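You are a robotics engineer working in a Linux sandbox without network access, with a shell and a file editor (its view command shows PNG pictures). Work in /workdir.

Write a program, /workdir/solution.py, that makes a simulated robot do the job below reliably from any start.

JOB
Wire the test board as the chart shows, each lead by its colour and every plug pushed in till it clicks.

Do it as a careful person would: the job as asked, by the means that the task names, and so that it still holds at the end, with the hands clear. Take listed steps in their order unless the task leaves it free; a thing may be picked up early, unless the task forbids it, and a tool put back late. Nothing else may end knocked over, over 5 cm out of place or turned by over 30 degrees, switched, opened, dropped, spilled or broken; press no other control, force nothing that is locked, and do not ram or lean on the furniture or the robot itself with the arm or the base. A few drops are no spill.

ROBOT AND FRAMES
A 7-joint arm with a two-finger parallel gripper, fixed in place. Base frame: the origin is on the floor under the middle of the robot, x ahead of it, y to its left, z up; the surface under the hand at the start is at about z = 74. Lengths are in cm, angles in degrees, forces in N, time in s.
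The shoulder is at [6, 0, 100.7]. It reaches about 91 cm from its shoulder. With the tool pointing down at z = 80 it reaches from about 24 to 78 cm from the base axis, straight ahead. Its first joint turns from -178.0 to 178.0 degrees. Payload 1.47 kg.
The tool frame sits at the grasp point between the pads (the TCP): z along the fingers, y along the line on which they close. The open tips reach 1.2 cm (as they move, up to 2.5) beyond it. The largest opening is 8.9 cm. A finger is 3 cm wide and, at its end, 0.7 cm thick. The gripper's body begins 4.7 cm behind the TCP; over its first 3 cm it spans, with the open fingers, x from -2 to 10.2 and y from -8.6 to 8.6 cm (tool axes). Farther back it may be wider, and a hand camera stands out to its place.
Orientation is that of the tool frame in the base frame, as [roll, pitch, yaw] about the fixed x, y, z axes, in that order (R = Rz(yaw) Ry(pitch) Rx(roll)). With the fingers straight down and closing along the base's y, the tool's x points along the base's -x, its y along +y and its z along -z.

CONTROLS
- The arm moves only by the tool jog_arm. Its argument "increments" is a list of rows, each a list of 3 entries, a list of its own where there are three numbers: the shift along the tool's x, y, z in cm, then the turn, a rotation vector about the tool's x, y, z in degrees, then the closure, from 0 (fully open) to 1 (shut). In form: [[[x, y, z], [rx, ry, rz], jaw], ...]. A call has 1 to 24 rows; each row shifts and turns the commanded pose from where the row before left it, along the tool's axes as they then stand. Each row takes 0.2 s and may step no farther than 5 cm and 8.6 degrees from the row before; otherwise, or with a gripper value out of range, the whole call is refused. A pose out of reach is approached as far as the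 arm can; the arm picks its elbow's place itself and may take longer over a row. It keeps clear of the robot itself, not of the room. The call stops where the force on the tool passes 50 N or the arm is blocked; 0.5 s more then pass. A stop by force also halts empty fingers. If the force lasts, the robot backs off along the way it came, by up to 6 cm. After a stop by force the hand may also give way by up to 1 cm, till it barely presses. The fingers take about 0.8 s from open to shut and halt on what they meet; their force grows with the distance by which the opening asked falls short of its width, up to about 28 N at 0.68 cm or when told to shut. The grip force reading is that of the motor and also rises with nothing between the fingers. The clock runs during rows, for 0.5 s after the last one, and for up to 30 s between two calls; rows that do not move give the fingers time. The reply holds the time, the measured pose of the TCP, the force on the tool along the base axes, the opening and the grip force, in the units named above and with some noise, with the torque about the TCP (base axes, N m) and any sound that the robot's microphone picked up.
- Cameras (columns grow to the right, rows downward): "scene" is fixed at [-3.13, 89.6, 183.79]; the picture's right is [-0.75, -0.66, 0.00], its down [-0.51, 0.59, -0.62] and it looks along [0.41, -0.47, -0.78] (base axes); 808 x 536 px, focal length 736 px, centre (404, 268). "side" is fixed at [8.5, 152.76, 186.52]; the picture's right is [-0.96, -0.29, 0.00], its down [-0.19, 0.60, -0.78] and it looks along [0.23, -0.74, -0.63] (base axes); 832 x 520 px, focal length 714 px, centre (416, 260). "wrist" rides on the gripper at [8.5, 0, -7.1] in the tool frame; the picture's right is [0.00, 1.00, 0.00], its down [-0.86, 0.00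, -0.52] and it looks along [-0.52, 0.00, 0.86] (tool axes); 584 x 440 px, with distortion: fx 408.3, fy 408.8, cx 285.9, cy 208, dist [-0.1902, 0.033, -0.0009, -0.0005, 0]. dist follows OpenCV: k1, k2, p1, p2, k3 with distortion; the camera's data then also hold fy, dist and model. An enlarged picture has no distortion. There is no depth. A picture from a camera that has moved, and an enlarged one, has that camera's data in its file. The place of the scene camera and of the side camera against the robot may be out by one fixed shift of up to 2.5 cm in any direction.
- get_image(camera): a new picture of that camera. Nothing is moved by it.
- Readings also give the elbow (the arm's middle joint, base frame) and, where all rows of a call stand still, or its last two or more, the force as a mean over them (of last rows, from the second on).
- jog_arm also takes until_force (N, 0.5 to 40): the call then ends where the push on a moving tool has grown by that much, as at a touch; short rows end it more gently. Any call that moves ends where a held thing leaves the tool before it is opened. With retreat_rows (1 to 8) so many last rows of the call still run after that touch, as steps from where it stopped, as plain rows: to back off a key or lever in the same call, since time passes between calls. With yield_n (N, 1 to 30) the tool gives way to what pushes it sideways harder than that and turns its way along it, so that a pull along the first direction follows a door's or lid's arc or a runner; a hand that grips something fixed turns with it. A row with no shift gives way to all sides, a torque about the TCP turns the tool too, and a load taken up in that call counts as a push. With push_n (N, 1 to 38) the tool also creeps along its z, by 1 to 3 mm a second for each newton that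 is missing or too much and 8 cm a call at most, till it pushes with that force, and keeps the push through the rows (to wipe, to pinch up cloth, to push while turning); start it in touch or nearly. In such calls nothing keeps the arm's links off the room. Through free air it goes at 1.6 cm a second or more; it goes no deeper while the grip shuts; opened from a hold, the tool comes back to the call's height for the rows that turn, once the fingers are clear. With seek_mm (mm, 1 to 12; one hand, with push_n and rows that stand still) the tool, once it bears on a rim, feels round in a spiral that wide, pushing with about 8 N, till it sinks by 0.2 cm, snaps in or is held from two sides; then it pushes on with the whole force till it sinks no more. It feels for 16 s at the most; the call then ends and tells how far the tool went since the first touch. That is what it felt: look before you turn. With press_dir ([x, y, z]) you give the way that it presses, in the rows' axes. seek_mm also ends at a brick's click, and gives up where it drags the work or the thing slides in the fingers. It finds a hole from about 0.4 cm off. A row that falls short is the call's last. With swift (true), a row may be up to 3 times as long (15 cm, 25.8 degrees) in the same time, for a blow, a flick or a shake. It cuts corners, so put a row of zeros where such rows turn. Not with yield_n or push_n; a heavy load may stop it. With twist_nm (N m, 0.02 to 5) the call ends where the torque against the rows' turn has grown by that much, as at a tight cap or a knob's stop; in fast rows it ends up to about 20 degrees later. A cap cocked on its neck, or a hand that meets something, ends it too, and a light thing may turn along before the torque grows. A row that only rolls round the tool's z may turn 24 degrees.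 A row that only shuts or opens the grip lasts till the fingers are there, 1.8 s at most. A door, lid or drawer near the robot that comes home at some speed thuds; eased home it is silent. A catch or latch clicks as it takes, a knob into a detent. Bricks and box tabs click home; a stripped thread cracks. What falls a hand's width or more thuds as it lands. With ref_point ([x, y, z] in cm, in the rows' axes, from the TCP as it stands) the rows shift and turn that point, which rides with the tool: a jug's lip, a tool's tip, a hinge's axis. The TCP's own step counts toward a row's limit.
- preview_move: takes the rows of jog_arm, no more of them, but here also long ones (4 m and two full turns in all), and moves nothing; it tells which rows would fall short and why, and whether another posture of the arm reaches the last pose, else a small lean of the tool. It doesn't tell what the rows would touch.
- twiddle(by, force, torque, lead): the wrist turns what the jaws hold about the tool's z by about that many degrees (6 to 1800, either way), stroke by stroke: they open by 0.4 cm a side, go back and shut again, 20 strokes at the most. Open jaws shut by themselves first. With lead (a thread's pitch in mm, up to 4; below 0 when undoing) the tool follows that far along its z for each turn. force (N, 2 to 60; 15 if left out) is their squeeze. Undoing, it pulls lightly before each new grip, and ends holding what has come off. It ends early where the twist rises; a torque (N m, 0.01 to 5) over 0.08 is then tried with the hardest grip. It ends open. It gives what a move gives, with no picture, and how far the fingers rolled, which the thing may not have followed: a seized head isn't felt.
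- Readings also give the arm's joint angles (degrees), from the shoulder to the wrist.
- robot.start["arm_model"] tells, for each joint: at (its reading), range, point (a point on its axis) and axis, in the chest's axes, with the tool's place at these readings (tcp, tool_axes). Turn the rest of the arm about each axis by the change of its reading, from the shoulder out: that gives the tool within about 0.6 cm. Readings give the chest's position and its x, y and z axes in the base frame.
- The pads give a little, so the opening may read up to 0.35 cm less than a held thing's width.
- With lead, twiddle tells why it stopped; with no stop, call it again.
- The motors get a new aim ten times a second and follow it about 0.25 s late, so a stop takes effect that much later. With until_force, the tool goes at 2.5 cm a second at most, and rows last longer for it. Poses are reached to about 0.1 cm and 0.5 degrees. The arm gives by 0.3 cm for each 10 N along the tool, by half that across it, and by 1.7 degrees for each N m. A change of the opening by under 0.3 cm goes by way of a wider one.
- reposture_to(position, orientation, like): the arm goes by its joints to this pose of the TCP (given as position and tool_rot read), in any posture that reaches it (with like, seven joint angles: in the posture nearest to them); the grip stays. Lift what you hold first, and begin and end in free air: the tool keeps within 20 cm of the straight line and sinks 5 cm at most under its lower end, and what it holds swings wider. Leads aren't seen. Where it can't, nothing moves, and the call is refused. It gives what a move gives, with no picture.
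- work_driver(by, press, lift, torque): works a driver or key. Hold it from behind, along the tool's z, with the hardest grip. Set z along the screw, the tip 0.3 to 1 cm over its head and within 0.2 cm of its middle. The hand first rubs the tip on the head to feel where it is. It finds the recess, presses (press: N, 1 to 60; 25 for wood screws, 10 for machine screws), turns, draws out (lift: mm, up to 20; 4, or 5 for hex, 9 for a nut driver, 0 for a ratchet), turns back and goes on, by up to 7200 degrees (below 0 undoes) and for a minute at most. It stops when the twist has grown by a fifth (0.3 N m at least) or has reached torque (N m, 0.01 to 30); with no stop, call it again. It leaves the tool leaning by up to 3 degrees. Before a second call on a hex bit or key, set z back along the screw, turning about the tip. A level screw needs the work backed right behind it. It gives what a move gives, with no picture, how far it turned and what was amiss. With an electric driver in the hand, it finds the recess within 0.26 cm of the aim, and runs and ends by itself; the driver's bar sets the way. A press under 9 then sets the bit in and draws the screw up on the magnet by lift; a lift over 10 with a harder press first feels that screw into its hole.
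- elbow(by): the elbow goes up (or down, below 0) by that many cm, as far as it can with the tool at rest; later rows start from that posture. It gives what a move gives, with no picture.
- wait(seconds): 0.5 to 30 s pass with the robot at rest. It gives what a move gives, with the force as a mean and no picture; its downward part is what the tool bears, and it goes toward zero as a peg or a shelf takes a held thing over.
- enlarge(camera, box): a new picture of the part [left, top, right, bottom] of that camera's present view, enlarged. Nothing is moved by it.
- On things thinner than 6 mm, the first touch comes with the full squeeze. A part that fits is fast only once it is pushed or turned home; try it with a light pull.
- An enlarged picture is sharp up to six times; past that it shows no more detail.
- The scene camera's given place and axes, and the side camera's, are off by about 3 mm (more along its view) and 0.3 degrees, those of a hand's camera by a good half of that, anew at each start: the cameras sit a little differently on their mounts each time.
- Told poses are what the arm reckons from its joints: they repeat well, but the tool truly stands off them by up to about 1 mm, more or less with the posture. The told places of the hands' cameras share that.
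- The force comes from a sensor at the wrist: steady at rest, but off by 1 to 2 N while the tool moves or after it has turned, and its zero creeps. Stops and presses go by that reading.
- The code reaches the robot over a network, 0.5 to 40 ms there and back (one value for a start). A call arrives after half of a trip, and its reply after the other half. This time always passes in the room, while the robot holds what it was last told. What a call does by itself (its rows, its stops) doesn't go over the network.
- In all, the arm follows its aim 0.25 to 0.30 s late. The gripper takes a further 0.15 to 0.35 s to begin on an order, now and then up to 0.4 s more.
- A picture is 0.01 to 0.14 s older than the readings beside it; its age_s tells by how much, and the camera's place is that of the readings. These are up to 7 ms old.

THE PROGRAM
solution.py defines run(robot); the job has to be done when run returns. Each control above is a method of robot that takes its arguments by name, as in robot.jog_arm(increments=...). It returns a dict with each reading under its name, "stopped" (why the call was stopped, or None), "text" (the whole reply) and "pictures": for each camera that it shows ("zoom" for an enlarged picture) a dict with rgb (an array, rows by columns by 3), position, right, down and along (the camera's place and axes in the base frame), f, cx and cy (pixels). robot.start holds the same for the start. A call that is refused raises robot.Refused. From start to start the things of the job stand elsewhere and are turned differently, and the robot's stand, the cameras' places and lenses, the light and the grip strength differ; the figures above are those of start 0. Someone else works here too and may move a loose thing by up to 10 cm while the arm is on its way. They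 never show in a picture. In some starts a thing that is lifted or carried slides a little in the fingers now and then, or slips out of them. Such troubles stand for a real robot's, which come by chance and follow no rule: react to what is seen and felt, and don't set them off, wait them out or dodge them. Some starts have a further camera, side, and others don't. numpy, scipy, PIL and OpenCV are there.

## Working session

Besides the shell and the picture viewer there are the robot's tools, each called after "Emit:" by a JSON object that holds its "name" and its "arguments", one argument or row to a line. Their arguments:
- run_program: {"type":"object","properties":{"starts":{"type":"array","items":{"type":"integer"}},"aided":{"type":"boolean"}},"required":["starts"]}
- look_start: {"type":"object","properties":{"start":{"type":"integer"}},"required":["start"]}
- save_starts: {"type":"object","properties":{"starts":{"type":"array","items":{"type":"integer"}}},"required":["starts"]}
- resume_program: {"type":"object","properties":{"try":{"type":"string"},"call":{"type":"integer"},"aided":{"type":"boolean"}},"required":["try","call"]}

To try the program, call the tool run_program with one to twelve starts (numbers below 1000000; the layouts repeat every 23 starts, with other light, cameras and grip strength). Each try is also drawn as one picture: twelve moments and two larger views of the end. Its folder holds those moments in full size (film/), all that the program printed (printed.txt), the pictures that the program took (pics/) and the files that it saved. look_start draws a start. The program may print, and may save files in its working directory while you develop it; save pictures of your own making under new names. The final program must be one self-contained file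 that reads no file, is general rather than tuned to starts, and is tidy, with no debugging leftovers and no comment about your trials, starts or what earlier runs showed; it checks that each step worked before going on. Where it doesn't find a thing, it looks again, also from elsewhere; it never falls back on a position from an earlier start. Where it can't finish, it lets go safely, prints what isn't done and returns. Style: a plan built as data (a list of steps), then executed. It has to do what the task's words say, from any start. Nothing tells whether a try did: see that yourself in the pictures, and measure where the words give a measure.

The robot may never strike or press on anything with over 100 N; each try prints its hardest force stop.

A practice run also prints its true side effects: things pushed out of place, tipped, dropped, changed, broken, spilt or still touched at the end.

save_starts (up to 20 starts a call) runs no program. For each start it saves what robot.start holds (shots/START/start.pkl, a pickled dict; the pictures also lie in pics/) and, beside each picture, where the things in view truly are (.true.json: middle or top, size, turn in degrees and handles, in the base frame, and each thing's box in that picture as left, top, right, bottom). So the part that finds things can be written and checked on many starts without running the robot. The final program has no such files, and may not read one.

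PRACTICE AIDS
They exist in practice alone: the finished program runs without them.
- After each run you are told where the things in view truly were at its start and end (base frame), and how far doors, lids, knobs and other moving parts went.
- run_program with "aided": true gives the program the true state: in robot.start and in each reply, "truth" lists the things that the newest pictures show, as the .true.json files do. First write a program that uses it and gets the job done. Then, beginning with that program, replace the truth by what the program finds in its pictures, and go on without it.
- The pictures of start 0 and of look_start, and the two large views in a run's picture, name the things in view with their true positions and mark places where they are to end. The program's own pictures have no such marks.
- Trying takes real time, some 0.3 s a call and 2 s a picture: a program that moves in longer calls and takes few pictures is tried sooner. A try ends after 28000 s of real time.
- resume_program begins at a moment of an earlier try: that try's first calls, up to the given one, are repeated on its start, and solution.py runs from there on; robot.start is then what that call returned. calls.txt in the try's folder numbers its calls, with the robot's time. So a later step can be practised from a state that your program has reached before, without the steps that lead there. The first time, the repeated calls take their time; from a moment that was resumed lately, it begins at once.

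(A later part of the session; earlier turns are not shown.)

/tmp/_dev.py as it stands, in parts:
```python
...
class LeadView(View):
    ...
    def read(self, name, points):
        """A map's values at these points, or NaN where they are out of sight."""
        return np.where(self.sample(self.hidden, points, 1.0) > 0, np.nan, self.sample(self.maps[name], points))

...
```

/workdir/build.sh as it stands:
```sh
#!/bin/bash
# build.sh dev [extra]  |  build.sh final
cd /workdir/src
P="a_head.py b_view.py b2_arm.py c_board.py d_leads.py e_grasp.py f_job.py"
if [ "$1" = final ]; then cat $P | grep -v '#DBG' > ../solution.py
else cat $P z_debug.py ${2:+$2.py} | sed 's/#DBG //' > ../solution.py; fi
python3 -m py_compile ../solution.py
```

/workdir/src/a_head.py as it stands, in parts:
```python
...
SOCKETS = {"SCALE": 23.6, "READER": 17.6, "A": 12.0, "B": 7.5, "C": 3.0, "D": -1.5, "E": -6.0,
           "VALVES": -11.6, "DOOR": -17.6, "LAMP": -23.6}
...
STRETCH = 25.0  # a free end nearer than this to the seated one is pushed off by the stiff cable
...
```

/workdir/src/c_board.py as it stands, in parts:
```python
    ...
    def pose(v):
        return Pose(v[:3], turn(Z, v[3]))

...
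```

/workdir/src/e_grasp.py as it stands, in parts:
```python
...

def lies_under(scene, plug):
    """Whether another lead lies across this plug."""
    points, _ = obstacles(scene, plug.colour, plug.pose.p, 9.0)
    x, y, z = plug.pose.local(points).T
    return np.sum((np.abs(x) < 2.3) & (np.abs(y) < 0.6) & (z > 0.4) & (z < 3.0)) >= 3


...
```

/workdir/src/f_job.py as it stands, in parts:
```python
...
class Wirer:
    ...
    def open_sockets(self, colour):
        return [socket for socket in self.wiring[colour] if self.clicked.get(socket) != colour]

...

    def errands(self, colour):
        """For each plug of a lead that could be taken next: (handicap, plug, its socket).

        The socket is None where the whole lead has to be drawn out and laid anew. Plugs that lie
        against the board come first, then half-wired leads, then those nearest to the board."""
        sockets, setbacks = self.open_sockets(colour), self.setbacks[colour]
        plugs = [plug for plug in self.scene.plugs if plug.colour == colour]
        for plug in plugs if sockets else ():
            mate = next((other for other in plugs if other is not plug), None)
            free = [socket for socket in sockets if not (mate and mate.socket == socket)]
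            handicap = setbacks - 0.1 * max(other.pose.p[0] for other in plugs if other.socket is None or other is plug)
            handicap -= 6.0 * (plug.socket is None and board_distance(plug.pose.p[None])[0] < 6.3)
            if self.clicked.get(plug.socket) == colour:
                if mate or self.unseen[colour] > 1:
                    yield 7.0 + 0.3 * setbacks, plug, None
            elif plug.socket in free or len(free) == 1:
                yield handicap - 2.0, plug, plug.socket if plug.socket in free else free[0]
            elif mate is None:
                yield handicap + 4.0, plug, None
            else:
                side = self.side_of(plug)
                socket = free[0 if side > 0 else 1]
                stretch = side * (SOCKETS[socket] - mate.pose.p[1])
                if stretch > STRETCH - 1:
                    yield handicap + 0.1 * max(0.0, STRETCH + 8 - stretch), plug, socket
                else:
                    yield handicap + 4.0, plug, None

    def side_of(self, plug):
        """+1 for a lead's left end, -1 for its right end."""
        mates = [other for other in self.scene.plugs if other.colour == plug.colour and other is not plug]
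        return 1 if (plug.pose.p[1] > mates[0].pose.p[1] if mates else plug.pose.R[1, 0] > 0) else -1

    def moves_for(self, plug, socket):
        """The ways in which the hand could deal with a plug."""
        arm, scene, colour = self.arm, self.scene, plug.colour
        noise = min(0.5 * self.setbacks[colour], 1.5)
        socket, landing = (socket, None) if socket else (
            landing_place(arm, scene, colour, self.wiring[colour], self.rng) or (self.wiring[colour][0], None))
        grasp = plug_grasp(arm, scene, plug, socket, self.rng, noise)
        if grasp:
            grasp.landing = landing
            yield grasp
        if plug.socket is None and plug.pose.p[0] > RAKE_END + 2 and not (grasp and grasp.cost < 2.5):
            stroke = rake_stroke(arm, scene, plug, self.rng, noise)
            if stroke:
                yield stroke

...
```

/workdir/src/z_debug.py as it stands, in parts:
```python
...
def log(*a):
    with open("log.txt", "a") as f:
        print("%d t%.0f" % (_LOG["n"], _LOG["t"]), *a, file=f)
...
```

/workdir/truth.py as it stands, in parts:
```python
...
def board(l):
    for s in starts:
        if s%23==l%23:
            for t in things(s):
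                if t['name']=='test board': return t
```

```bash
cd /workdir; python3 - <<'E'
p='src/f_job.py'; s=open(p).read()
i=s.index("    def errands"); j=s.index("    def side_of")
s=s[:i]+'''    def errands(self, colour):
        """For each plug of a lead that could be taken next: (handicap, plug, its socket).

        The socket is None where the whole lead has to be drawn out and laid anew. Leads that lie
        against the board come first, then half-wired ones, then those nearest to the board."""
        sockets, setbacks = self.open_sockets(colour), self.setbacks[colour]
        plugs = [plug for plug in self.scene.plugs if plug.colour == colour]
        loose = [plug for plug in plugs if plug.socket is None]
        handicap = setbacks - 0.1 * max((plug.pose.p[0] for plug in loose), default=0) - 6.0 * any(map(against_board, loose))
        for plug in plugs if sockets else ():
            mate = next((other for other in plugs if other is not plug), None)
            free = [socket for socket in sockets if not (mate and mate.socket == socket)]
            side = self.side_of(plug)
            stretch = side * (SOCKETS[sockets[0 if side > 0 else -1]] - mate.pose.p[1]) if mate else 0.0
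            if self.clicked.get(plug.socket) == colour:
                if mate or self.unseen[colour] > 1:
                    yield 8.0 + 0.3 * setbacks, plug, None
            elif plug.socket in free or len(free) == 1:
                yield handicap - 2.0, plug, plug.socket if plug.socket in free else free[0]
            elif stretch > STRETCH - 1:
                yield handicap + 0.1 * max(0.0, STRETCH + 8 - stretch), plug, free[0 if side > 0 else 1]
            else:
                yield handicap, plug, None

'''+s[j:]
i=s.index("        if grasp:\n            grasp.landing"); j=s.index("            stroke = rake_stroke")
s=s[:i]+'''        if grasp and grasp.socket:
            covers = any(against_board(other) and abs(other.pose.p[1] - SOCKETS[socket]) < 6
                         for other in scene.loose if other is not plug)
            grasp.landing, grasp.cost = landing, grasp.cost + 5.0 * covers + 6.0 * (landing is not None)
        if grasp and (grasp.socket or plug.socket is None):
            yield grasp
        if plug.socket is None and against_board(plug) and not (grasp and grasp.cost < 2.5):
'''+s[j:]
open(p,'w').write(s)
p='src/e_grasp.py'; s=open(p).read()
s=s.replace('''def lies_under(''','''def against_board(plug):
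    """Whether a loose plug lies so near the sockets that seated plugs would shut it in."""
    return plug.pose.p[0] > -6.2 and abs(plug.pose.p[1]) < 28.5


def lies_under(''')
open(p,'w').write(s)
E
./build.sh dev; python3 t8.py 1 | cut -c1-200
```

```text
1 [[-17, 27, 32, 0], [-6, 13, 32, 0], [-18, 0, 32, 0], [-6, -12, 32, 0], [-17, -27, 32, 0], [-14, 0, 48, 0], [-7, 0, 42, 0], [-22, 12, 27, 0], [-22, -12, 27, 0]] 0.1
   red [-12.49  23.3    0.7 ] 88 h1.2 SCALE [('0.03', 'SCALE', 2.8, 'l20 r0', None)] 0.1s
   red [-16.84 -17.34   0.7 ] -98 h1.2 None [('10.93', 'C', 2.1, 'l12 r-0', array([-12.5,  31. ,  46. ]))] 0.4s
   blue [-3.01 13.8   0.7 ] 88 h-5.7 READER [('4.97', None, 0.0, 'l0 r-43', array([-1.29,  6.6 ,  0.63]))] 2.7s
   blue [ -4.55 -27.13   0.7 ] -91 h-5.7 None [('3.57', None, 2.8, 'l15 r-0', None), ('3.30', None, 0.0, 'l0 r-25', array([ -1.77, -27.93,   0.45]))] 0.4s
   yellow [-20.73  11.02   0.7 ] 94 h1.3 A [('6.65', 'A', 2.1, 'l20 r7', None)] 0.1s
   yellow [-12.92 -29.     0.7 ] -79 h1.3 None [('11.03', 'A', 2.8, 'l20 r0', array([ -7.5, -22. ,  46. ]))] 0.2s
   green [ -8.08 -10.94   0.7 ] -88 h0.8 DOOR [('0.03', 'DOOR', 2.8, 'l20 r0', None)] 0.1s
   green [-9.66 29.95  0.7 ] 94 h0.8 None [('6.03', 'DOOR', 2.8, 'l20 r0', array([-7.5, 10.4, 46. ]))] 0.2s
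   white [-17.39  15.92   0.7 ] 101 h1.7 None [('6.03', 'D', 2.8, 'l20 r0', array([-12.5, -29.5,  46. ]))] 0.2s
   white [-17.25 -24.74   0.69] -83 h1.7 LAMP [('5.03', 'LAMP', 2.8, 'l20 r0', None)] 0.1s
```

Emit:
{"name": "run_program", "arguments": {
  "starts": [1,2,9,15],
  "aided": true
}}

```text
start 1: the program crashed; ended at 1252 s after 651 calls; force stops 1, the hardest at 50 N; side effects: none; picture: runs/013_start1/film.png
truly, at the start (base frame, cm): yellow lead middle [18.9, 47.6, 74.3]; yellow plug middle [-1.2, 44.3, 74.7], turned 18.0 degrees; yellow plug middle [38.7, 52.5, 74.7], turned 35.0 degrees; white lead middle [14.2, 48.4, 74.4]; white plug middle [-6.1, 47.6, 74.7], turned -55.0 degrees; white plug middle [34.5, 48.2, 74.7], turned 3.0 degrees; red lead middle [6.8, 51.0, 74.4]; red plug middle [-13.6, 52.4, 74.7], turned 82.0 degrees; red plug middle [27.1, 48.5, 74.9], turned -98.0 degrees; green lead middle [0.1, 56.2, 74.3]; green plug middle [-20.3, 55.2, 74.7], turned 5.0 degrees; green plug middle [20.6, 57.2, 74.7], turned -3.0 degrees; blue lead middle [16.3, 61.4, 74.3]; blue plug middle [-4.2, 62.0, 74.7], turned -18.0 degrees; blue plug middle [36.7, 60.9, 74.7], turned 8.0 degrees
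truly, at the end (base frame, cm): yellow lead middle [11.4, 57.1, 77.6]; yellow plug middle [-2.2, 64.7, 78.0], turned -165.0 degrees; yellow plug middle [21.2, 65.6, 78.0], turned 59.0 degrees; white lead middle [17.7, 50.5, 76.6]; white plug middle [11.2, 65.0, 78.0], turned -167.0 degrees; white plug middle [24.0, 54.0, 75.7], turned 75.0 degrees; red lead middle [0.0, 54.2, 75.6]; red plug middle [-13.8, 64.5, 78.0], turned 31.0 degrees; red plug middle [18.5, 52.6, 75.6], turned 67.0 degrees; green lead middle [18.9, 56.8, 76.4]; green plug middle [15.6, 65.4, 78.0], turned 140.0 degrees; green plug middle [27.3, 65.8, 77.9], turned -131.0 degrees; blue lead middle [7.9, 55.5, 75.4]; blue plug middle [-7.8, 64.3, 77.9], turned 41.0 degrees; blue plug middle [22.8, 57.1, 74.9], turned 43.0 degrees; pan buffer middle [-37.5, 58.7, 75.5], turned -90.0 degrees
Starting over with the red lead: the fingers met something beside the red plug
Starting over with the blue lead: the fingers met something beside the blue plug
Starting over with the red lead: the plug slipped out
Starting over with the red lead: the plug slipped out
Starting over with the blue lead: the fingers met something beside the blue plug
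Starting over with the blue lead: carrying was cut short: stopped in row 18: the force on the tool changed by as much as was asked; the commanded pose now lies on the row's line, as far along as the tool got
Starting over with the blue lead: carrying was cut short: stopped in row 13: the force on the tool changed by as much as was asked; the commanded pose now lies on the row's line, as far along as the tool got
Starting over with the blue lead: carrying was cut short: stopped in row 8: the force on the tool changed by as much as was asked; the commanded pose now lies on the row's line, as far along as the tool got
Starting over with the white lead: carrying was cut short: stopped in row 14: the force on the tool changed by as much as was asked; the commanded pose now lies on the row's line, as far along as the tool got
dev time cap

start 2: the program crashed; ended at 1250 s after 566 calls; force stops 0; side effects: none; picture: runs/013_start2/film.png
truly, at the start (base frame, cm): yellow lead middle [43.2, 11.5, 74.4]; yellow plug middle [37.2, 31.0, 74.7], turned -38.0 degrees; yellow plug middle [45.5, -8.4, 74.7], turned -51.0 degrees; white lead middle [46.4, 31.4, 74.3]; white plug middle [45.4, 51.8, 74.7], turned -72.0 degrees; white plug middle [46.0, 11.0, 74.7], turned -94.0 degrees; red lead middle [51.7, 12.2, 74.3]; red plug middle [48.4, 32.3, 74.7], turned 56.0 degrees; red plug middle [54.0, -8.0, 74.7], turned -64.0 degrees; green lead middle [43.5, 20.9, 74.4]; green plug middle [49.7, 40.3, 74.8], turned -112.0 degrees; green plug middle [38.0, 1.1, 74.7], turned -15.0 degrees; blue lead middle [51.6, 19.5, 74.4]; blue plug middle [51.8, 39.9, 74.7], turned -105.0 degrees; blue plug middle [51.8, -1.0, 74.7], turned -76.0 degrees; test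 board middle [58.4, 23.3, 81.5], turned -90.0 degrees
truly, at the end (base frame, cm): yellow lead middle [46.5, 22.2, 76.7]; yellow plug middle [55.3, 35.0, 78.0], turned -88.0 degrees; yellow plug middle [55.7, 11.5, 78.0], turned -31.0 degrees; white lead middle [41.6, 8.5, 76.1]; white plug middle [55.7, -0.6, 77.9], turned 66.0 degrees; white plug middle [43.5, 20.7, 75.3], turned 48.0 degrees; red lead middle [42.8, 31.5, 75.5]; red plug middle [41.9, 25.7, 75.2], turned 28.0 degrees; red plug middle [46.7, 48.4, 75.1], turned 111.0 degrees; green lead middle [46.6, 15.7, 76.6]; green plug middle [55.4, 17.1, 77.9], turned 25.0 degrees; green plug middle [55.8, 5.6, 78.0], turned -12.0 degrees; blue lead middle [46.3, 31.8, 77.1]; blue plug middle [55.3, 40.5, 78.0], turned 157.0 degrees; blue plug middle [55.3, 30.5, 78.0], turned 98.0 degrees; pan buffer middle [48.7, 67.5, 75.5], turned 180.0 degrees
Starting over with the white lead: carrying was cut short: stopped in row 18: the force on the tool changed by as much as was asked; the commanded pose now lies on the row's line, as far along as the tool got
Starting over with the red lead: carrying was cut short: stopped in row 12: the force on the tool changed by as much as was asked; the commanded pose now lies on the row's line, as far along as the tool got
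Starting over with the red lead: the fingers met something beside the red plug
Starting over with the red lead: the fingers shut to 1.98 cm on the red plug
Starting over with the red lead: carrying was cut short: stopped in row 10: the force on the tool changed by as much as was asked; the commanded pose now lies on the row's line, as far along as the tool got
dev time cap

start 9: the program ran to its end; ended at 1191 s after 635 calls; force stops 0; side effects: none; picture: runs/013_start9/film.png
truly, at the start (base frame, cm): yellow lead middle [36.9, 4.1, 74.4]; yellow plug middle [43.4, 23.3, 74.7], turned -107.0 degrees; yellow plug middle [35.6, -15.7, 74.7], turned -130.0 degrees; white lead middle [38.8, 19.5, 74.3]; white plug middle [37.0, 39.9, 74.7], turned -82.0 degrees; white plug middle [41.2, -0.8, 74.7], turned -101.0 degrees; red lead middle [48.8, 5.0, 74.3]; red plug middle [54.8, 24.5, 74.7], turned -115.0 degrees; red plug middle [46.4, -15.2, 74.7], turned -131.0 degrees; green lead middle [47.4, 11.0, 74.5]; green plug middle [45.5, 31.0, 74.7], turned -176.0 degrees; green plug middle [54.9, -7.7, 75.0], turned 16.0 degrees; blue lead middle [53.4, 7.5, 74.3]; blue plug middle [52.8, 28.0, 74.7], turned 111.0 degrees; blue plug middle [53.8, -13.0, 74.7], turned 94.0 degrees; cool pack middle [55.2, -33.5, 74.8], turned -90.0 degrees
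truly, at the end (base frame, cm): yellow lead middle [45.7, 7.3, 75.7]; yellow plug middle [54.7, 19.0, 78.0], turned -17.0 degrees; yellow plug middle [54.6, -4.5, 77.9], turned 130.0 degrees; white lead middle [47.7, -2.0, 76.7]; white plug middle [54.7, 5.6, 77.9], turned 34.0 degrees; white plug middle [54.8, -16.5, 78.0], turned 94.0 degrees; red lead middle [47.4, 16.5, 77.3]; red plug middle [54.7, 30.6, 78.0], turned -86.0 degrees; red plug middle [54.7, 10.0, 78.0], turned 102.0 degrees; green lead middle [45.7, -1.3, 76.5]; green plug middle [54.7, 1.1, 78.1], turned 135.0 degrees; green plug middle [54.8, -10.5, 78.0], turned 83.0 degrees; blue lead middle [45.9, 15.9, 76.1]; blue plug middle [54.7, 24.6, 77.9], turned -24.0 degrees; blue plug middle [54.6, 14.4, 78.1], turned 74.0 degrees; cool pack middle [55.2, -33.5, 74.8], turned -90.0 degrees
Starting over with the blue lead: the fingers met something beside the blue plug
Starting over with the red lead: carrying was cut short: stopped in row 10: the force on the tool changed by as much as was asked; the commanded pose now lies on the row's line, as far along as the tool got
Starting over with the white lead: the fingers met something beside the white plug
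Starting over with the red lead: the fingers met something beside the red plug
The board is wired as the chart shows.

start 15: the program crashed; ended at 1255 s after 670 calls; force stops 0; side effects: none; picture: runs/013_start15/film.png
truly, at the start (base frame, cm): yellow lead middle [52.4, 5.8, 74.6]; yellow plug middle [65.7, 21.2, 74.9], turned -47.0 degrees; yellow plug middle [38.5, -9.2, 74.7], turned 137.0 degrees; white lead middle [58.8, 12.6, 74.4]; white plug middle [73.0, 27.4, 74.7], turned 151.0 degrees; white plug middle [44.8, -2.2, 75.3], turned -17.0 degrees; red lead middle [56.8, 1.0, 74.5]; red plug middle [75.2, 8.7, 75.0], turned 109.0 degrees; red plug middle [43.0, -13.2, 74.7], turned -32.0 degrees; green lead middle [63.1, 5.7, 74.3]; green plug middle [76.3, 21.3, 74.7], turned -123.0 degrees; green plug middle [50.3, -10.3, 74.7], turned -156.0 degrees; blue lead middle [62.8, -1.2, 74.3]; blue plug middle [77.8, 12.8, 74.7], turned 43.0 degrees; blue plug middle [47.9, -15.2, 74.7], turned -20.0 degrees; test board middle [70.7, -5.6, 81.5], turned -137.0 degrees
truly, at the end (base frame, cm): yellow lead middle [59.2, 2.0, 75.9]; yellow plug middle [76.5, 5.3, 78.0], turned -125.0 degrees; yellow plug middle [42.6, -9.4, 74.8], turned -139.0 degrees; white lead middle [53.4, -5.5, 76.1]; white plug middle [67.2, -4.4, 77.9], turned -79.0 degrees; white plug middle [51.9, -20.2, 78.0], turned 54.0 degrees; red lead middle [62.4, 4.0, 74.5]; red plug middle [81.5, 10.9, 74.7], turned 178.0 degrees; red plug middle [43.8, -2.0, 74.8], turned -132.0 degrees; green lead middle [53.3, -3.7, 76.1]; green plug middle [64.1, -7.6, 78.0], turned -115.0 degrees; green plug middle [56.0, -15.9, 78.0], turned 54.0 degrees;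 blue lead middle [63.4, 6.0, 75.2]; blue plug middle [80.4, 9.3, 78.0], turned -134.0 degrees; blue plug middle [48.1, -7.0, 74.7], turned 100.0 degrees; test board middle [72.2, -7.1, 81.5], turned -134.0 degrees
Starting over with the yellow lead: the fingers met something beside the yellow plug
dev time cap
```

```bash
cd /workdir; cat > lg.sh <<'E'
#!/bin/bash
grep -v '  \. ' $1/log.txt | grep -E "${2:-MOVE|TROUBLE|pushed|TRUE}" | sed 's/stopped in row.*//; s/ held .*//; s/np.float64//g; s/  */ /g; s/\[ /[/g' | cut -c1-${3:-150}
E
chmod +x lg.sh; ./lg.sh runs/013_start15 'MOVE|TROUBLE|pushed'; echo; ./lg.sh runs/013_start15 TRUE | head -50
```

```text
20 t27 MOVE red [-9.48 -25.37 0.7 ] None None cost 3.03 o 2.8 tool [-9.84 -24.23 2.88] lean 20 roll 0
45 t68 MOVE blue [-4.69 -23.24 0.69] None None cost 3.62 o 0.0 tool [-3.03 -22.44 2.56] lean 0 roll -35
64 t105 MOVE blue [-4.54 17.72 0.69] None None cost 3.72 o 0.0 tool [-2.83 17.72 2.56] lean 0 roll -35
83 t141 MOVE red [-3.23 13.02 0.7 ] None None cost 3.97 o 0.0 tool [-4.76 8.22 2.7 ] lean 0 roll 15
102 t175 MOVE white [-16.24 -16.52 1.19] LAMP None cost 0.86 o 2.8 tool [-16.28 -15.29 3.34] lean 21 roll -0
118 t215 pushed [3.43 -0.3 -0.22] ['snap']
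132 t231 MOVE white [-18.04 8.16 0.69] D None cost 0.03 o 2.8 tool [-17.8 6.98 2.88] lean 20 roll 0
148 t272 pushed [2.01 -0.34 -0.18] ['snap']
162 t287 MOVE yellow [-18.47 -2.87 0.69] A None cost 0.03 o 2.8 tool [-17.88 -3.9 2.88] lean 20 roll 0
178 t335 pushed [1.26 -0.36 -0.32] ['snap']
192 t349 MOVE yellow [-3.53 -23.3 0.7 ] None None cost 3.84 o 0.0 tool [-3.6 -19.3 2.67] lean 0 roll -25
211 t385 MOVE yellow [-8.9 -24.14 0.7 ] VALVES None cost 3.16 o 2.1 tool [-8.84 -23.21 3.22] lean 12 roll -0
217 t402 TROUBLE the fingers met something beside the yellow plug
231 t420 MOVE green [-12.26 -18.07 0.7 ] DOOR None cost 2.22 o 2.1 tool [-12.16 -16.87 2.88] lean 20 roll -0
246 t459 pushed [2.91 -0.31 -0.37] ['snap']
260 t474 MOVE green [-13.16 14.97 0.69] E None cost 2.55 o 2.1 tool [-13.23 13.44 2.77] lean 12 roll -0
276 t518 pushed [2.56 -0.36 -0.57] ['snap']
290 t534 MOVE blue [-11.14 16.22 0.71] READER None cost 0.22 o 2.8 tool [-10.58 15.16 2.88] lean 20 roll 0
305 t577 pushed [1.5 -0.24 -0.24] ['snap']
319 t595 MOVE red [-13.34 -25.56 0.7 ] None None cost 3.33 o 2.8 tool [-13.58 -24.06 2.77] lean 12 roll 0
344 t638 MOVE red [-14.32 -24.57 0.7 ] None None cost 3.08 o 2.8 tool [-14.51 -23.39 2.88] lean 20 roll 0
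369 t682 MOVE red [-14.06 -22.48 0.7 ] None None cost 3.37 o 2.8 tool [-13.94 -23.04 3.03] lean 3 roll -0
394 t730 MOVE red [-14.33 -21.37 0.7 ] None None cost 3.18 o 2.8 tool [-14.46 -20.45 2.77] lean 12 roll 0
419 t770 MOVE red [-14.92 -21.3 0.7 ] None None cost 3.34 o 2.8 tool [-15.01 -20.11 2.88] lean 20 roll 0
444 t813 MOVE red [-16.52 -20.41 0.7 ] None None cost 3.32 o 2.8 tool [-16.4 -18.89 2.77] lean 12 roll 0
469 t864 MOVE red [-17.87 -19.34 0.7 ] None None cost 3.04 o 2.8 tool [-17.67 -18.16 2.88] lean 20 roll -0
494 t912 MOVE red [-17.4 -19.8 0.69] None None cost 3.41 o 2.8 tool [-17.31 -18.61 2.88] lean 20 roll -0
519 t963 MOVE red [-18.09 -17.71 0.7 ] None None cost 3.43 o 2.8 tool [-18.13 -17.88 2.77] lean 12 roll -0
544 t1014 MOVE red [-17.1 -15.72 0.7 ] None None cost 3.29 o 2.8 tool [-17.06 -15.14 3.03] lean 3 roll 0
569 t1058 MOVE red [-17.25 -16.19 0.69] None None cost 3.13 o 2.8 tool [-17.24 -15. 2.88] lean 20 roll 0
594 t1109 MOVE yellow [-8.56 -23.47 0.7 ] None None cost 3.56 o 2.8 tool [-8.35 -25.09 2.82] lean 15 roll 0
619 t1157 MOVE red [-18.53 -16.89 0.7 ] None None cost 3.13 o 2.8 tool [-18.36 -15.7 2.88] lean 20 roll 0
644 t1200 MOVE red [-17.16 -18.18 0.7 ] None None cost 3.04 o 2.8 tool [-17.28 -16.99 2.88] lean 20 roll 0
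669 t1243 MOVE yellow [-12.55 -23.08 0.7 ] A [-7.5 -22. 46. ] cost 6.47 o 2.8 tool [-12.5 -21.89 2.88] lean 20 roll 0

28 t48 TRUE in hand red [0.04 -0.06 -0.05] 89 [1.4, 1.4, 5.0] o 1.4
110 t193 TRUE in hand white [0.03 -0.01 0.04] 94 [1.4, 1.4, 5.0] o 1.4
115 t206 TRUE in hand white [0.03 0.04 0. ] 93 [1.4, 1.4, 5.0] o 1.4
140 t250 TRUE in hand white [-0.03 0.03 -0.05] 90 [1.4, 1.4, 5.0] o 1.4
145 t262 TRUE in hand white [-0.09 -0.03 -0.04] 90 [1.4, 1.4, 5.0] o 1.4
170 t307 TRUE in hand yellow [-0.13 0. 0.06] 88 [1.4, 1.4, 5.0] o 1.4
175 t322 TRUE in hand yellow [-0.1 -0.02 -0. ] 88 [1.4, 1.4, 5.0] o 1.4
239 t439 TRUE in hand green [0.13 -0.2 -0.04] 90 [1.4, 1.4, 5.0] o 1.4
243 t447 TRUE in hand green [0.09 -0.03 -0.04] 90 [1.4, 1.4, 5.0] o 1.4
268 t492 TRUE in hand green [-0.09 0.28 -0.04] 90 [1.4, 1.4, 5.0] o 1.4
273 t506 TRUE in hand green [-0.18 0.04 -0.07] 90 [1.4, 1.4, 5.0] o 1.4
298 t556 TRUE in hand blue [-0.03 0.08 -0.05] 90 [1.4, 1.4, 5.0] o 1.4
302 t565 TRUE in hand blue [-0.07 -0.01 -0.07] 90 [1.4, 1.4, 5.0] o 1.4
327 t615 TRUE in hand red [0.12 -0.12 -0.04] 90 [1.4, 1.4, 5.0] o 1.4
352 t662 TRUE in hand red [0.07 -0.08 -0.05] 90 [1.4, 1.4, 5.0] o 1.4
377 t705 TRUE in hand red [0.06 -0.05 -0.04] 90 [1.4, 1.4, 5.0] o 1.4
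402 t748 TRUE in hand red [0.08 0.08 0.06] 88 [1.4, 1.4, 5.0] o 1.4
427 t792 TRUE in hand red [0.11 0.17 0.06] 88 [1.4, 1.4, 5.0] o 1.4
452 t842 TRUE in hand red [0.1 0.07 -0.04] 88 [1.4, 1.4, 5.0] o 1.4
477 t891 TRUE in hand red [0.06 0.01 -0.04] 88 [1.4, 1.4, 5.0] o 1.4
502 t941 TRUE in hand red [0.2 -0.09 -0.04] 90 [1.4, 1.4, 5.0] o 1.4
527 t991 TRUE in hand red [0.15 -0.03 0.06] 88 [1.4, 1.4, 5.0] o 1.4
552 t1036 TRUE in hand red [0.05 -0.02 0.06] 87 [1.4, 1.4, 5.0] o 1.4
577 t1084 TRUE in hand red [0.11 -0.08 0.06] 87 [1.4, 1.4, 5.0] o 1.4
602 t1130 TRUE in hand yellow [-0. -0.14 0.24] 79 [1.4, 1.4, 5.0] o 1.4
627 t1180 TRUE in hand red [0.12 -0.15 -0.04] 89 [1.4, 1.4, 5.0] o 1.4
652 t1220 TRUE in hand red [0.09 0.01 0.06] 88 [1.4, 1.4, 5.0] o 1.4
```

```bash
cd /workdir; grep -A4 -B1 touch runs/013_start15/log.txt | grep -v "^--" | head -14 | cut -c1-250; for s in 1 2 9; do echo == $s; ./lg.sh runs/013_start$s 'MOVE|TROUBLE|pushed|touch' | sed 's/ tool \[[^]]*\]//; s/ None None//; s/ None//' | awk '/touch/{t=$0; sub(/.*touch/,"",t); next} /pushed/{print "     ",t,$0; next} {print}' | cut -c1-110; done
```

```text
117 t209   . jog_ 9 {'until_force': 4.0} [ -3.6  -23.65   6.  ] F [-0.3, -0.2, -2.2] o 1.4 q [-12   8 -10 145 -38  11  61]  stopped in row 7: the force on the tool changed by as much as was asked; the commanded pose now lies on the ro
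117 t209 touch [-0.98 -0.05 -0.1 ]
118 t215   . jog_ 3 {'push_n': 30.0} [  0.96 -23.99   6.12] F [-2.1, 1.6, -0.4] o 1.4 q [-20  14  -3 136 -20  17  40] snap stopped in row 3: it sank and bears again, or is held from two sides; the commanded pose is now the measured o
118 t215 pushed [ 3.43 -0.3  -0.22] ['snap']
119 t216   . jog_ 1  [  1.04 -23.96   6.1 ] F [0.2, -0.2, 0.5] o 2.48 q [-20  14  -3 135 -20  17  40]  
120 t218   . jog_ 3  [  0.03 -23.99   9.47] F [0.0, 0.5, -0.5] o 2.48 q [-20   8  -2 137 -18  22  38]  
147 t265   . jog_ 9 {'until_force': 4.0} [-2.77 -1.56  6.09] F [-0.1, 0.1, -0.1] o 1.4 q [ 40  37 -41 112  15  27  42]  
147 t265 touch [-0.1  -0.05 -0.04]
148 t272   . jog_ 3 {'push_n': 30.0} [-0.49 -1.83  6.21] F [0.4, 0.2, -1.0] o 1.4 q [ 33  38 -37 105  16  34  37] snap stopped in row 3: it sank and bears again, or is held from two sides; the commanded pose is now the measured o
148 t272 pushed [ 2.01 -0.34 -0.18] ['snap']
149 t273   . jog_ 1  [-0.49 -1.82  6.22] F [-0.2, 0.1, 0.1] o 2.48 q [ 33  38 -37 105  16  34  37]  
150 t274   . jog_ 3  [-1.45 -1.74  9.6 ] F [-0.2, -0.1, -0.2] o 2.48 q [ 36  34 -40 106  13  38  39]  
177 t326   . jog_ 9 {'until_force': 4.0} [-2.64 11.97  6.18] F [-0.6, 0.0, 0.1] o 1.4 q [ 37  55 -38  79  18  44  50]  
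177 t326 touch [ 0.01 -0.03 -0.01]
== 1
21 t31 MOVE blue [-4.59 -27.19 0.7 ] cost 3.32 o 0.0 lean 0 roll -25
41 t71 MOVE blue [-2.95 13.76 0.7 ] cost 5.04 o 0.0 lean 0 roll 43
61 t106 MOVE green [-8.1 -11.02 0.7 ] DOOR cost 0.03 o 2.8 lean 20 roll 0
       [-0.76 -0.1 -0.02] 76 t148 pushed [-0.11 -0.11 -0.16] ['snap']
91 t164 MOVE green [-11.44 15.96 0.7 ] E cost 1.60 o 2.8 lean 12 roll 0
       [-0.93 -0.03 -0. ] 107 t205 pushed [0.09 -0.11 -0.2 ] ['snap']
122 t221 MOVE red [-12.48 23.25 0.7 ] SCALE cost 0.03 o 2.8 lean 20 roll 0
       [-0.91 -0.1 0.01] 137 t261 pushed [0.23 -0.14 -0.44] ['snap']
152 t278 MOVE yellow [-20.98 11.41 0.69] A cost 0.04 o 2.8 lean 20 roll 0
       [-0.91 -0.09 -0.02] 168 t316 pushed [0.1 -0.1 -0.19] ['snap']
183 t333 MOVE yellow [-13.57 -20.95 0.7 ] VALVES cost 0.15 o 2.8 lean 12 roll 0
       [-1.08 -0.12 0.03] 198 t369 pushed [-0.02 -0.09 -0.2 ] ['snap']
213 t384 MOVE white [-17.63 -23.92 0.69] LAMP cost 0.03 o 2.8 lean 20 roll -0
       [-1. -0.11 -0.06] 229 t420 pushed [0.24 -0.13 -0.19] ['snap']
244 t436 MOVE white [-14.86 10.82 0.69] D cost 1.59 o 2.1 lean 20 roll -0
       [-0.64 -0.14 0.05] 260 t475 pushed [0.35 -0.12 -0.25] ['snap']
275 t490 MOVE blue [-8.06 13.92 0.7 ] READER cost 1.65 o 2.1 lean 12 roll -7
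       [-0.75 -0.14 -0.18] 291 t529 pushed [1.21 -0.07 -0.56] ['snap']
306 t546 MOVE red [-14.68 -10.44 0.69] C cost 5.03 o 2.8 lean 20 roll -0
312 t567 TROUBLE the fingers met something beside the red plug
327 t584 MOVE blue [-9.7 -16.37 0.7 ] B cost 6.53 o 2.8 lean 20 roll 0
333 t607 TROUBLE the fingers met something beside the blue plug
348 t625 MOVE red [-14.58 -10.51 0.7 ] C [-10. 34. 46.] cost 11.41 o 2.8 lean 20 roll 0
357 t650 TROUBLE the plug slipped out
370 t665 MOVE white [-1.5 -23.6 3.95] LAMP cost 0.21 o 2.8 lean 28 roll 0
       [-0.37 -0.03 -0.02] 386 t712 pushed [2.34 -0.16 -0.5 ] ['snap']
401 t728 MOVE red [-11.72 -10.86 1.48] C [-10. 34. 46.] cost 10.61 o 2.8 lean 12 roll 13
411 t758 TROUBLE the plug slipped out
428 t780 MOVE blue [-9.44 -16.06 0.7 ] READER [-12.5 -10.4 46. ] cost 12.66 o 2.8 lean 12 roll -0
434 t805 TROUBLE the fingers met something beside the blue plug
449 t823 MOVE blue [-9.36 -16.07 0.7 ] READER [-10. -16.4 46. ] cost 11.43 o 2.8 lean 12 roll 0
460 t865 TROUBLE carrying was cut short: 
479 t894 MOVE blue [-9.27 -14.6 0.71] READER [-10. -16.4 46. ] cost 11.36 o 2.8 lean 12 roll 0
490 t928 TROUBLE carrying was cut short: 
508 t958 MOVE red [-15.02 -9.16 0.7 ] cost 6.55 o 2.1 lean 3 roll 0
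533 t1004 MOVE blue [-6.54 -14.52 1.07] cost 3.78 o 2.1 lean 7 roll -7
543 t1029 TROUBLE carrying was cut short: 
560 t1051 MOVE white [-3.62 -24.41 0.7 ] cost 4.16 o 0.0 lean 0 roll 15
580 t1091 MOVE white [-5.02 -24.91 0.7 ] cost 4.40 o 0.0 lean 0 roll 15
599 t1129 MOVE white [-6.06 -25.55 0.7 ] cost 3.34 o 0.0 lean 0 roll 25
619 t1170 MOVE white [-9.82 -28.26 0.7 ] LAMP [-10. 4.4 46. ] cost 6.51 o 2.8 lean 20 roll 0
632 t1214 TROUBLE carrying was cut short: 
== 2
20 t33 MOVE green [-16.6 -22.04 0.7 ] DOOR cost 0.04 o 2.8 lean 20 roll 0
       [-0.86 0.04 0.04] 36 t79 pushed [1.76 -0.09 -0.37] ['snap']
50 t97 MOVE green [-5.86 15.14 0.69] E cost 1.73 o 2.1 lean 20 roll 0
       [-0.06 0.02 0.04] 66 t145 pushed [1.3 -0.1 -0.5] ['snap']
80 t162 MOVE red [-0.59 -31.41 0.69] cost 3.11 o 2.8 lean 15 roll 0
105 t213 MOVE blue [-2.89 -23.94 0.69] cost 3.94 o 0.0 lean 0 roll -35
124 t260 MOVE red [-5.99 10.41 0.7 ] SCALE cost 4.03 o 2.1 lean 12 roll -7
       [-0.9 -0.01 -0.06] 140 t309 pushed [3.37 0.11 -0.59] ['snap']
154 t325 MOVE blue [-0.77 28.27 0.7 ] cost 5.53 o 2.8 lean 3 roll 13
179 t378 MOVE yellow [-20.74 11.42 0.7 ] A cost 0.04 o 2.8 lean 20 roll 0
       [-0.12 -0.01 0.01] 195 t424 pushed [3.05 0.1 -0.47] ['snap']
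209 t441 MOVE yellow [-8.08 -21.53 0.69] VALVES cost 0.03 o 2.8 lean 20 roll -0
       [-0.1 -0.01 0.01] 224 t481 pushed [2.51 0.13 -0.45] ['snap']
238 t498 MOVE blue [-9.28 29.15 0.7 ] READER cost 2.01 o 2.8 lean 12 roll -0
       [-0.05 -0.08 -0.02] 254 t553 pushed [3.2 0.12 -0.38] ['snap']
268 t570 MOVE blue [-8.75 -11.15 0.7 ] cost 5.26 o 2.8 lean 3 roll -0
293 t624 MOVE blue [-18.02 -10.65 0.7 ] B cost 0.11 o 2.8 lean 20 roll 0
       [-0.1 0.04 0.02] 309 t673 pushed [2.9 0.11 -0.19] ['snap']
323 t691 MOVE white [-9.38 37.18 0.69] LAMP [-7.5 10.4 46. ] cost 6.03 o 2.8 lean 20 roll -0
       [-0.02 -0.01 -0.08] 349 t783 pushed [3.07 -0.01 -0.18] ['snap']
363 t804 MOVE white [-16.11 0.72 0.7 ] D [-7.5 -32.5 46. ] cost 6.04 o 2.8 lean 20 roll 0
376 t852 TROUBLE carrying was cut short: 
391 t871 MOVE white [-3.49 -5.34 1.31] cost 4.53 o 0.0 lean 0 roll -25
410 t918 MOVE red [-11.78 -10.58 0.7 ] SCALE [-12.5 -4.4 46. ] cost 7.51 o 2.1 lean 12 roll 0
421 t955 TROUBLE carrying was cut short: 
438 t984 MOVE red [-12.06 -9.01 0.7 ] SCALE [-7.5 -10.4 46. ] cost 6.43 o 2.1 lean 20 roll 0
463 t1032 MOVE red [-12.96 -10.55 0.9 ] SCALE [-12.5 -4.4 46. ] cost 7.75 o 2.1 lean 13 roll 7
469 t1050 TROUBLE the fingers met something beside the red plug
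483 t1071 MOVE red [-12.74 -10.58 1.05] SCALE [-12.5 -4.4 46. ] cost 6.90 o 2.8 lean 26 roll -7
490 t1089 TROUBLE the fingers shut to 1.98 cm on the red plug
504 t1110 MOVE red [-12.62 -10.47 1.04] SCALE [-12.5 -4.4 46. ] cost 6.99 o 2.1 lean 10 roll 13
       [-0.11 0.05 -0.04] 528 t1188 pushed [3.35 0. -0.3 ] ['pop', 'snap']
542 t1205 MOVE red [-9.27 3.56 1.04] SCALE [-12.5 -4.4 46. ] cost 10.79 o 2.8 lean 18 roll 0
551 t1230 TROUBLE carrying was cut short: 
== 9
26 t56 MOVE green [-1.28 -14.9 0.7 ] cost 4.97 o 0.0 lean 0 roll -35
45 t97 MOVE red [-1.33 17.33 0.71] cost 4.94 o 0.0 lean 0 roll -35
64 t138 MOVE red [-5.32 17.31 0.7 ] SCALE cost 2.11 o 2.8 lean 12 roll 0
       [-0.94 -0.11 0.07] 79 t175 pushed [-0.12 -0.11 -0.05] ['snap']
93 t192 MOVE blue [-7.86 20.77 0.7 ] READER cost 5.44 o 2.1 lean 12 roll 0
99 t213 TROUBLE the fingers met something beside the blue plug
113 t231 MOVE blue [-7.55 20.8 0.69] READER cost 3.40 o 2.1 lean 12 roll 0
       [-0.6 -0.12 0.02] 128 t270 pushed [0.28 -0.11 -0.1 ] ['snap']
142 t286 MOVE blue [-5.05 -15.21 0.69] cost 3.58 o 0.0 lean 0 roll 15
161 t326 MOVE white [-14.92 -8.01 0.69] LAMP cost 0.03 o 2.8 lean 20 roll 0
       [-0.8 -0.08 0.03] 177 t368 pushed [0.12 -0.09 -0.11] ['snap']
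191 t384 MOVE white [-17.59 9.32 0.7 ] D cost 1.07 o 2.1 lean 20 roll -0
       [-0.41 -0.08 -0.01] 207 t433 pushed [0.29 -0.07 -0.11] ['snap']
221 t449 MOVE yellow [-19.98 -23.32 0.7 ] VALVES cost 0.03 o 2.8 lean 20 roll 0
       [-0.85 -0.08 0.02] 237 t488 pushed [0.06 -0.1 -0.09] ['snap']
251 t505 MOVE yellow [-12.8 21.47 0.7 ] A cost 1.68 o 2.1 lean 20 roll 0
       [-0.72 -0.12 0.03] 266 t542 pushed [0.1 -0.1 -0.07] ['snap']
280 t558 MOVE red [-11.12 -10.32 0.69] C cost 6.53 o 2.8 lean 20 roll 0
289 t580 TROUBLE carrying was cut short: 
305 t603 MOVE blue [-8.14 -15.5 0.7 ] cost 3.99 o 2.8 lean 3 roll 0
330 t652 MOVE blue [-15.8 -13.27 0.69] B cost 1.14 o 2.8 lean 12 roll 0
       [-0.72 -0.12 0.04] 346 t694 pushed [-0.05 -0.11 -0.13] ['snap']
360 t711 MOVE white [-1.76 -22.67 3.98] cost 6.61 o 2.1 lean 14 roll -13
366 t726 TROUBLE the fingers met something beside the white plug
380 t743 MOVE white [-1.5 -23.6 3.95] LAMP cost 0.69 o 2.8 lean 28 roll 0
       [-0.46 -0.1 -0.04] 396 t785 pushed [0.21 -0.07 -0.05] ['snap']
410 t801 MOVE red [-12.73 -8.15 0.7 ] C cost 3.70 o 2.1 lean 28 roll 0
       [-0.61 -0.02 -0.03] 426 t842 pushed [0.03 -0.08 -0.5 ] ['snap']
440 t859 MOVE green [-10.13 -13.4 0.7 ] DOOR cost 4.56 o 2.1 lean 12 roll 7
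       [-0.91 0.02 0. ] 455 t902 pushed [0.1 -0.02 -0.11] ['snap']
469 t919 MOVE green [-15.64 16.17 0.7 ] cost 4.10 o 2.1 lean 15 roll 7
494 t961 MOVE green [-16.19 13.4 0.7 ] cost 4.44 o 2.8 lean 3 roll 13
519 t1002 MOVE green [-16.06 13.49 0.7 ] cost 4.54 o 2.8 lean 3 roll 7
544 t1045 MOVE green [-15.68 14.38 0.7 ] E cost 4.65 o 2.1 lean 20 roll -0
       [-0.74 -0.14 0.04] 560 t1084 pushed [0.05 -0.1 -0.13] ['snap']
574 t1100 MOVE red [-1.7 22.73 3.41] cost 6.53 o 2.1 lean 3 roll 19
580 t1113 TROUBLE the fingers met something beside the red plug
605 t1145 MOVE red [-1.5 23.6 3.95] SCALE cost 0.32 o 2.8 lean 20 roll 0
       [-0.45 -0.11 -0.03] 621 t1174 pushed [0.28 -0.09 -0.07] ['snap']
```

```bash
cd /workdir; grep -n "touch" runs/013_start2/log.txt | head -3; cat > solution.py <<'E'
import numpy as np
from scipy.spatial.transform import Rotation
def run(robot):
    r=robot.start
    R=Rotation.from_euler('xyz',r['tool_rot'],degrees=True).as_matrix()
    d=R[:,0]*[1,1,0]; d/=np.linalg.norm(d); p0=np.array(r['position'])
    for k in range(30):
        r=robot.jog_arm(increments=[[(R.T@d*0.07).tolist(),[0,0,0],1.0]])
        F=np.array(r['contact_force'])
        print(k,'x %.2f z %.2f'%((np.array(r['position'])-p0)@d,r['position'][2]-p0[2]),'F %.1f Fz %.1f'%(F@d,F[2]),r.get('heard',''),r['stopped'] or '')
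E
sed -n '33,37p' runs/013_start2/calls.txt
```

```text
40:35 t74 touch [-0.86  0.04  0.04]
77:65 t140 touch [-0.06  0.02  0.04]
166:139 t302 touch [-0.9  -0.01 -0.06]
33 70.4 s enlarge
34 71.6 s jog_arm
35 73.5 s jog_arm
36 79.2 s jog_arm
37 81.3 s jog_arm
```

Emit:
{"name": "resume_program", "arguments": {
  "try": "013_start2",
  "call": 35
}}

```text
start 2: the program ran to its end; ended at 97 s after 30 calls; force stops 0; side effects: tb green lead b is still touched; picture: runs/014_start2/film.png
truly, at the start (base frame, cm): yellow lead middle [43.2, 11.5, 74.4]; yellow plug middle [37.2, 31.0, 74.7], turned -38.0 degrees; yellow plug middle [45.5, -8.4, 74.7], turned -51.0 degrees; white lead middle [46.4, 31.4, 74.3]; white plug middle [45.4, 51.8, 74.7], turned -72.0 degrees; white plug middle [46.0, 11.0, 74.7], turned -94.0 degrees; red lead middle [51.7, 12.2, 74.3]; red plug middle [48.4, 32.3, 74.7], turned 56.0 degrees; red plug middle [54.0, -8.0, 74.7], turned -64.0 degrees; green lead middle [43.5, 20.9, 74.4]; green plug middle [49.7, 40.3, 74.8], turned -112.0 degrees; green plug middle [38.0, 1.1, 74.7], turned -15.0 degrees; blue lead middle [51.6, 19.5, 74.4]; blue plug middle [51.8, 39.9, 74.7], turned -105.0 degrees; blue plug middle [51.8, -1.0, 74.7], turned -76.0 degrees; test board middle [58.4, 23.3, 81.5], turned -90.0 degrees
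truly, at the end (base frame, cm): yellow lead middle [43.5, 11.8, 74.5]; yellow plug middle [37.3, 31.1, 74.7], turned -58.0 degrees; yellow plug middle [45.5, -8.4, 74.7], turned 179.0 degrees; white lead middle [46.4, 31.4, 74.3]; white plug middle [45.4, 51.8, 74.7], turned -72.0 degrees; white plug middle [46.0, 11.0, 74.7], turned -87.0 degrees; red lead middle [51.7, 12.2, 74.3]; red plug middle [48.4, 32.3, 74.7], turned -163.0 degrees; red plug middle [54.0, -8.0, 74.7], turned -64.0 degrees; green lead middle [44.9, 19.7, 75.2]; green plug middle [48.9, 38.8, 74.7], turned -111.0 degrees; green plug middle [53.0, 5.7, 78.0], turned 58.0 degrees; blue lead middle [51.6, 19.5, 74.4]; blue plug middle [51.8, 39.9, 74.7], turned -105.0 degrees; blue plug middle [51.8, -1.0, 74.7], turned -76.0 degrees; test board middle [58.5, 23.3, 81.5], turned -90.0 degrees
0 x 0.01 z 0.01 F -1.2 Fz 0.2  
1 x 0.03 z 0.01 F -1.5 Fz 0.3  
2 x 0.11 z -0.01 F -2.0 Fz 0.5  
3 x 0.16 z -0.01 F -3.0 Fz 0.7  
4 x 0.24 z 0.00 F -4.0 Fz 0.9  
5 x 0.24 z 0.00 F -4.1 Fz 1.0  
6 x 0.26 z 0.00 F -5.2 Fz 1.4  
7 x 0.35 z 0.01 F -5.5 Fz 1.6  
8 x 0.38 z 0.01 F -6.3 Fz 2.2  
9 x 0.40 z -0.01 F -7.7 Fz 2.6  
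10 x 0.41 z 0.00 F -7.5 Fz 1.2  
11 x 0.45 z 0.00 F -8.9 Fz 3.3  
12 x 0.51 z 0.03 F -9.7 Fz 2.6  
13 x 0.51 z 0.03 F -9.7 Fz 2.5  
14 x 0.55 z 0.03 F -10.7 Fz 3.0  
15 x 0.59 z 0.01 F -12.1 Fz 3.7  
16 x 0.76 z 0.00 F -8.8 Fz 2.0  
17 x 0.84 z 0.01 F -8.8 Fz 2.2 snap 
18 x 0.93 z -0.01 F -8.8 Fz 2.3  
19 x 0.97 z -0.01 F -9.4 Fz 2.3  
20 x 0.97 z -0.01 F -10.3 Fz 3.0  
21 x 0.98 z 0.00 F -13.2 Fz 4.3  
22 x 0.98 z 0.00 F -13.2 Fz 4.4  
23 x 0.98 z 0.02 F -16.4 Fz 5.9  
24 x 0.98 z 0.02 F -16.3 Fz 5.8  
25 x 0.98 z 0.03 F -19.5 Fz 7.3  
26 x 0.99 z 0.03 F -19.4 Fz 7.3  
27 x 1.01 z 0.01 F -21.7 Fz 7.9  
28 x 1.02 z 0.00 F -21.6 Fz 8.0  
29 x 1.03 z 0.00 F -22.6 Fz 7.6
```

Emit:
{"name": "resume_program", "arguments": {
  "try": "013_start15",
  "call": 117
}}

```text
start 15: the program ran to its end; ended at 231 s after 30 calls; force stops 0; side effects: tb white lead b is still touched; picture: runs/015_start15/film.png
truly, at the start (base frame, cm): yellow lead middle [52.4, 5.8, 74.6]; yellow plug middle [65.7, 21.2, 74.9], turned -47.0 degrees; yellow plug middle [38.5, -9.2, 74.7], turned 137.0 degrees; white lead middle [58.8, 12.6, 74.4]; white plug middle [73.0, 27.4, 74.7], turned 151.0 degrees; white plug middle [44.8, -2.2, 75.3], turned -17.0 degrees; red lead middle [56.8, 1.0, 74.5]; red plug middle [75.2, 8.7, 75.0], turned 109.0 degrees; red plug middle [43.0, -13.2, 74.7], turned -32.0 degrees; green lead middle [63.1, 5.7, 74.3]; green plug middle [76.3, 21.3, 74.7], turned -123.0 degrees; green plug middle [50.3, -10.3, 74.7], turned -156.0 degrees; blue lead middle [62.8, -1.2, 74.3]; blue plug middle [77.8, 12.8, 74.7], turned 43.0 degrees; blue plug middle [47.9, -15.2, 74.7], turned -20.0 degrees; test board middle [70.7, -5.6, 81.5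], turned -137.0 degrees
truly, at the end (base frame, cm): yellow lead middle [47.7, -7.7, 75.6]; yellow plug middle [56.0, 10.5, 74.9], turned -38.0 degrees; yellow plug middle [35.9, -22.7, 74.8], turned -153.0 degrees; white lead middle [52.1, 0.2, 75.4]; white plug middle [62.9, 17.2, 74.7], turned -27.0 degrees; white plug middle [49.8, -17.8, 78.0], turned 92.0 degrees; red lead middle [55.9, 3.2, 74.4]; red plug middle [74.1, 11.8, 74.7], turned -167.0 degrees; red plug middle [40.8, -10.2, 74.7], turned -164.0 degrees; green lead middle [62.6, 6.2, 74.3]; green plug middle [75.6, 22.0, 74.7], turned -149.0 degrees; green plug middle [47.5, -7.3, 74.7], turned -144.0 degrees; blue lead middle [60.5, 1.5, 74.3]; blue plug middle [73.1, 17.3, 74.7], turned -133.0 degrees; blue plug middle [44.1, -9.6, 74.7], turned -110.0 degrees; cool pack middle [36.6, -34.4, 74.8], turned -135.0 degrees
0 x 0.00 z -0.01 F -1.7 Fz -1.7  
1 x 0.02 z 0.01 F -2.5 Fz -3.8  
2 x 0.14 z -0.03 F -2.9 Fz -2.1  
3 x 0.15 z -0.02 F -2.9 Fz -3.7  
4 x 0.15 z -0.02 F -3.0 Fz -3.5  
5 x 0.23 z -0.01 F -4.2 Fz -3.0  
6 x 0.25 z 0.00 F -5.7 Fz -2.4  
7 x 0.25 z 0.00 F -5.7 Fz -2.6  
8 x 0.37 z 0.00 F -7.0 Fz -2.3  
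9 x 0.37 z 0.00 F -6.9 Fz -2.1  
10 x 0.41 z 0.00 F -8.4 Fz -1.1  
11 x 0.42 z 0.00 F -8.9 Fz -1.1  
12 x 0.50 z 0.01 F -10.6 Fz -0.1  
13 x 0.50 z 0.01 F -10.7 Fz -0.2  
14 x 0.53 z 0.02 F -12.0 Fz 0.5  
15 x 0.57 z 0.02 F -12.8 Fz 0.7  
16 x 0.80 z -0.01 F -8.9 Fz -1.3 snap 
17 x 0.81 z -0.01 F -8.9 Fz -1.1  
18 x 0.92 z 0.02 F -9.4 Fz -0.8  
19 x 0.93 z 0.02 F -11.5 Fz 0.6  
20 x 0.93 z 0.02 F -11.6 Fz 0.4  
21 x 0.95 z 0.03 F -14.5 Fz 1.9  
22 x 0.95 z 0.03 F -14.5 Fz 1.8  
23 x 0.96 z 0.03 F -15.8 Fz 2.2  
24 x 0.95 z 0.04 F -17.5 Fz 3.1  
25 x 0.96 z 0.04 F -18.7 Fz 3.5  
26 x 0.97 z 0.04 F -20.3 Fz 4.7  
27 x 0.98 z 0.05 F -21.7 Fz 5.0  
28 x 0.98 z 0.05 F -23.1 Fz 5.8  
29 x 0.99 z 0.06 F -23.4 Fz 4.2
```

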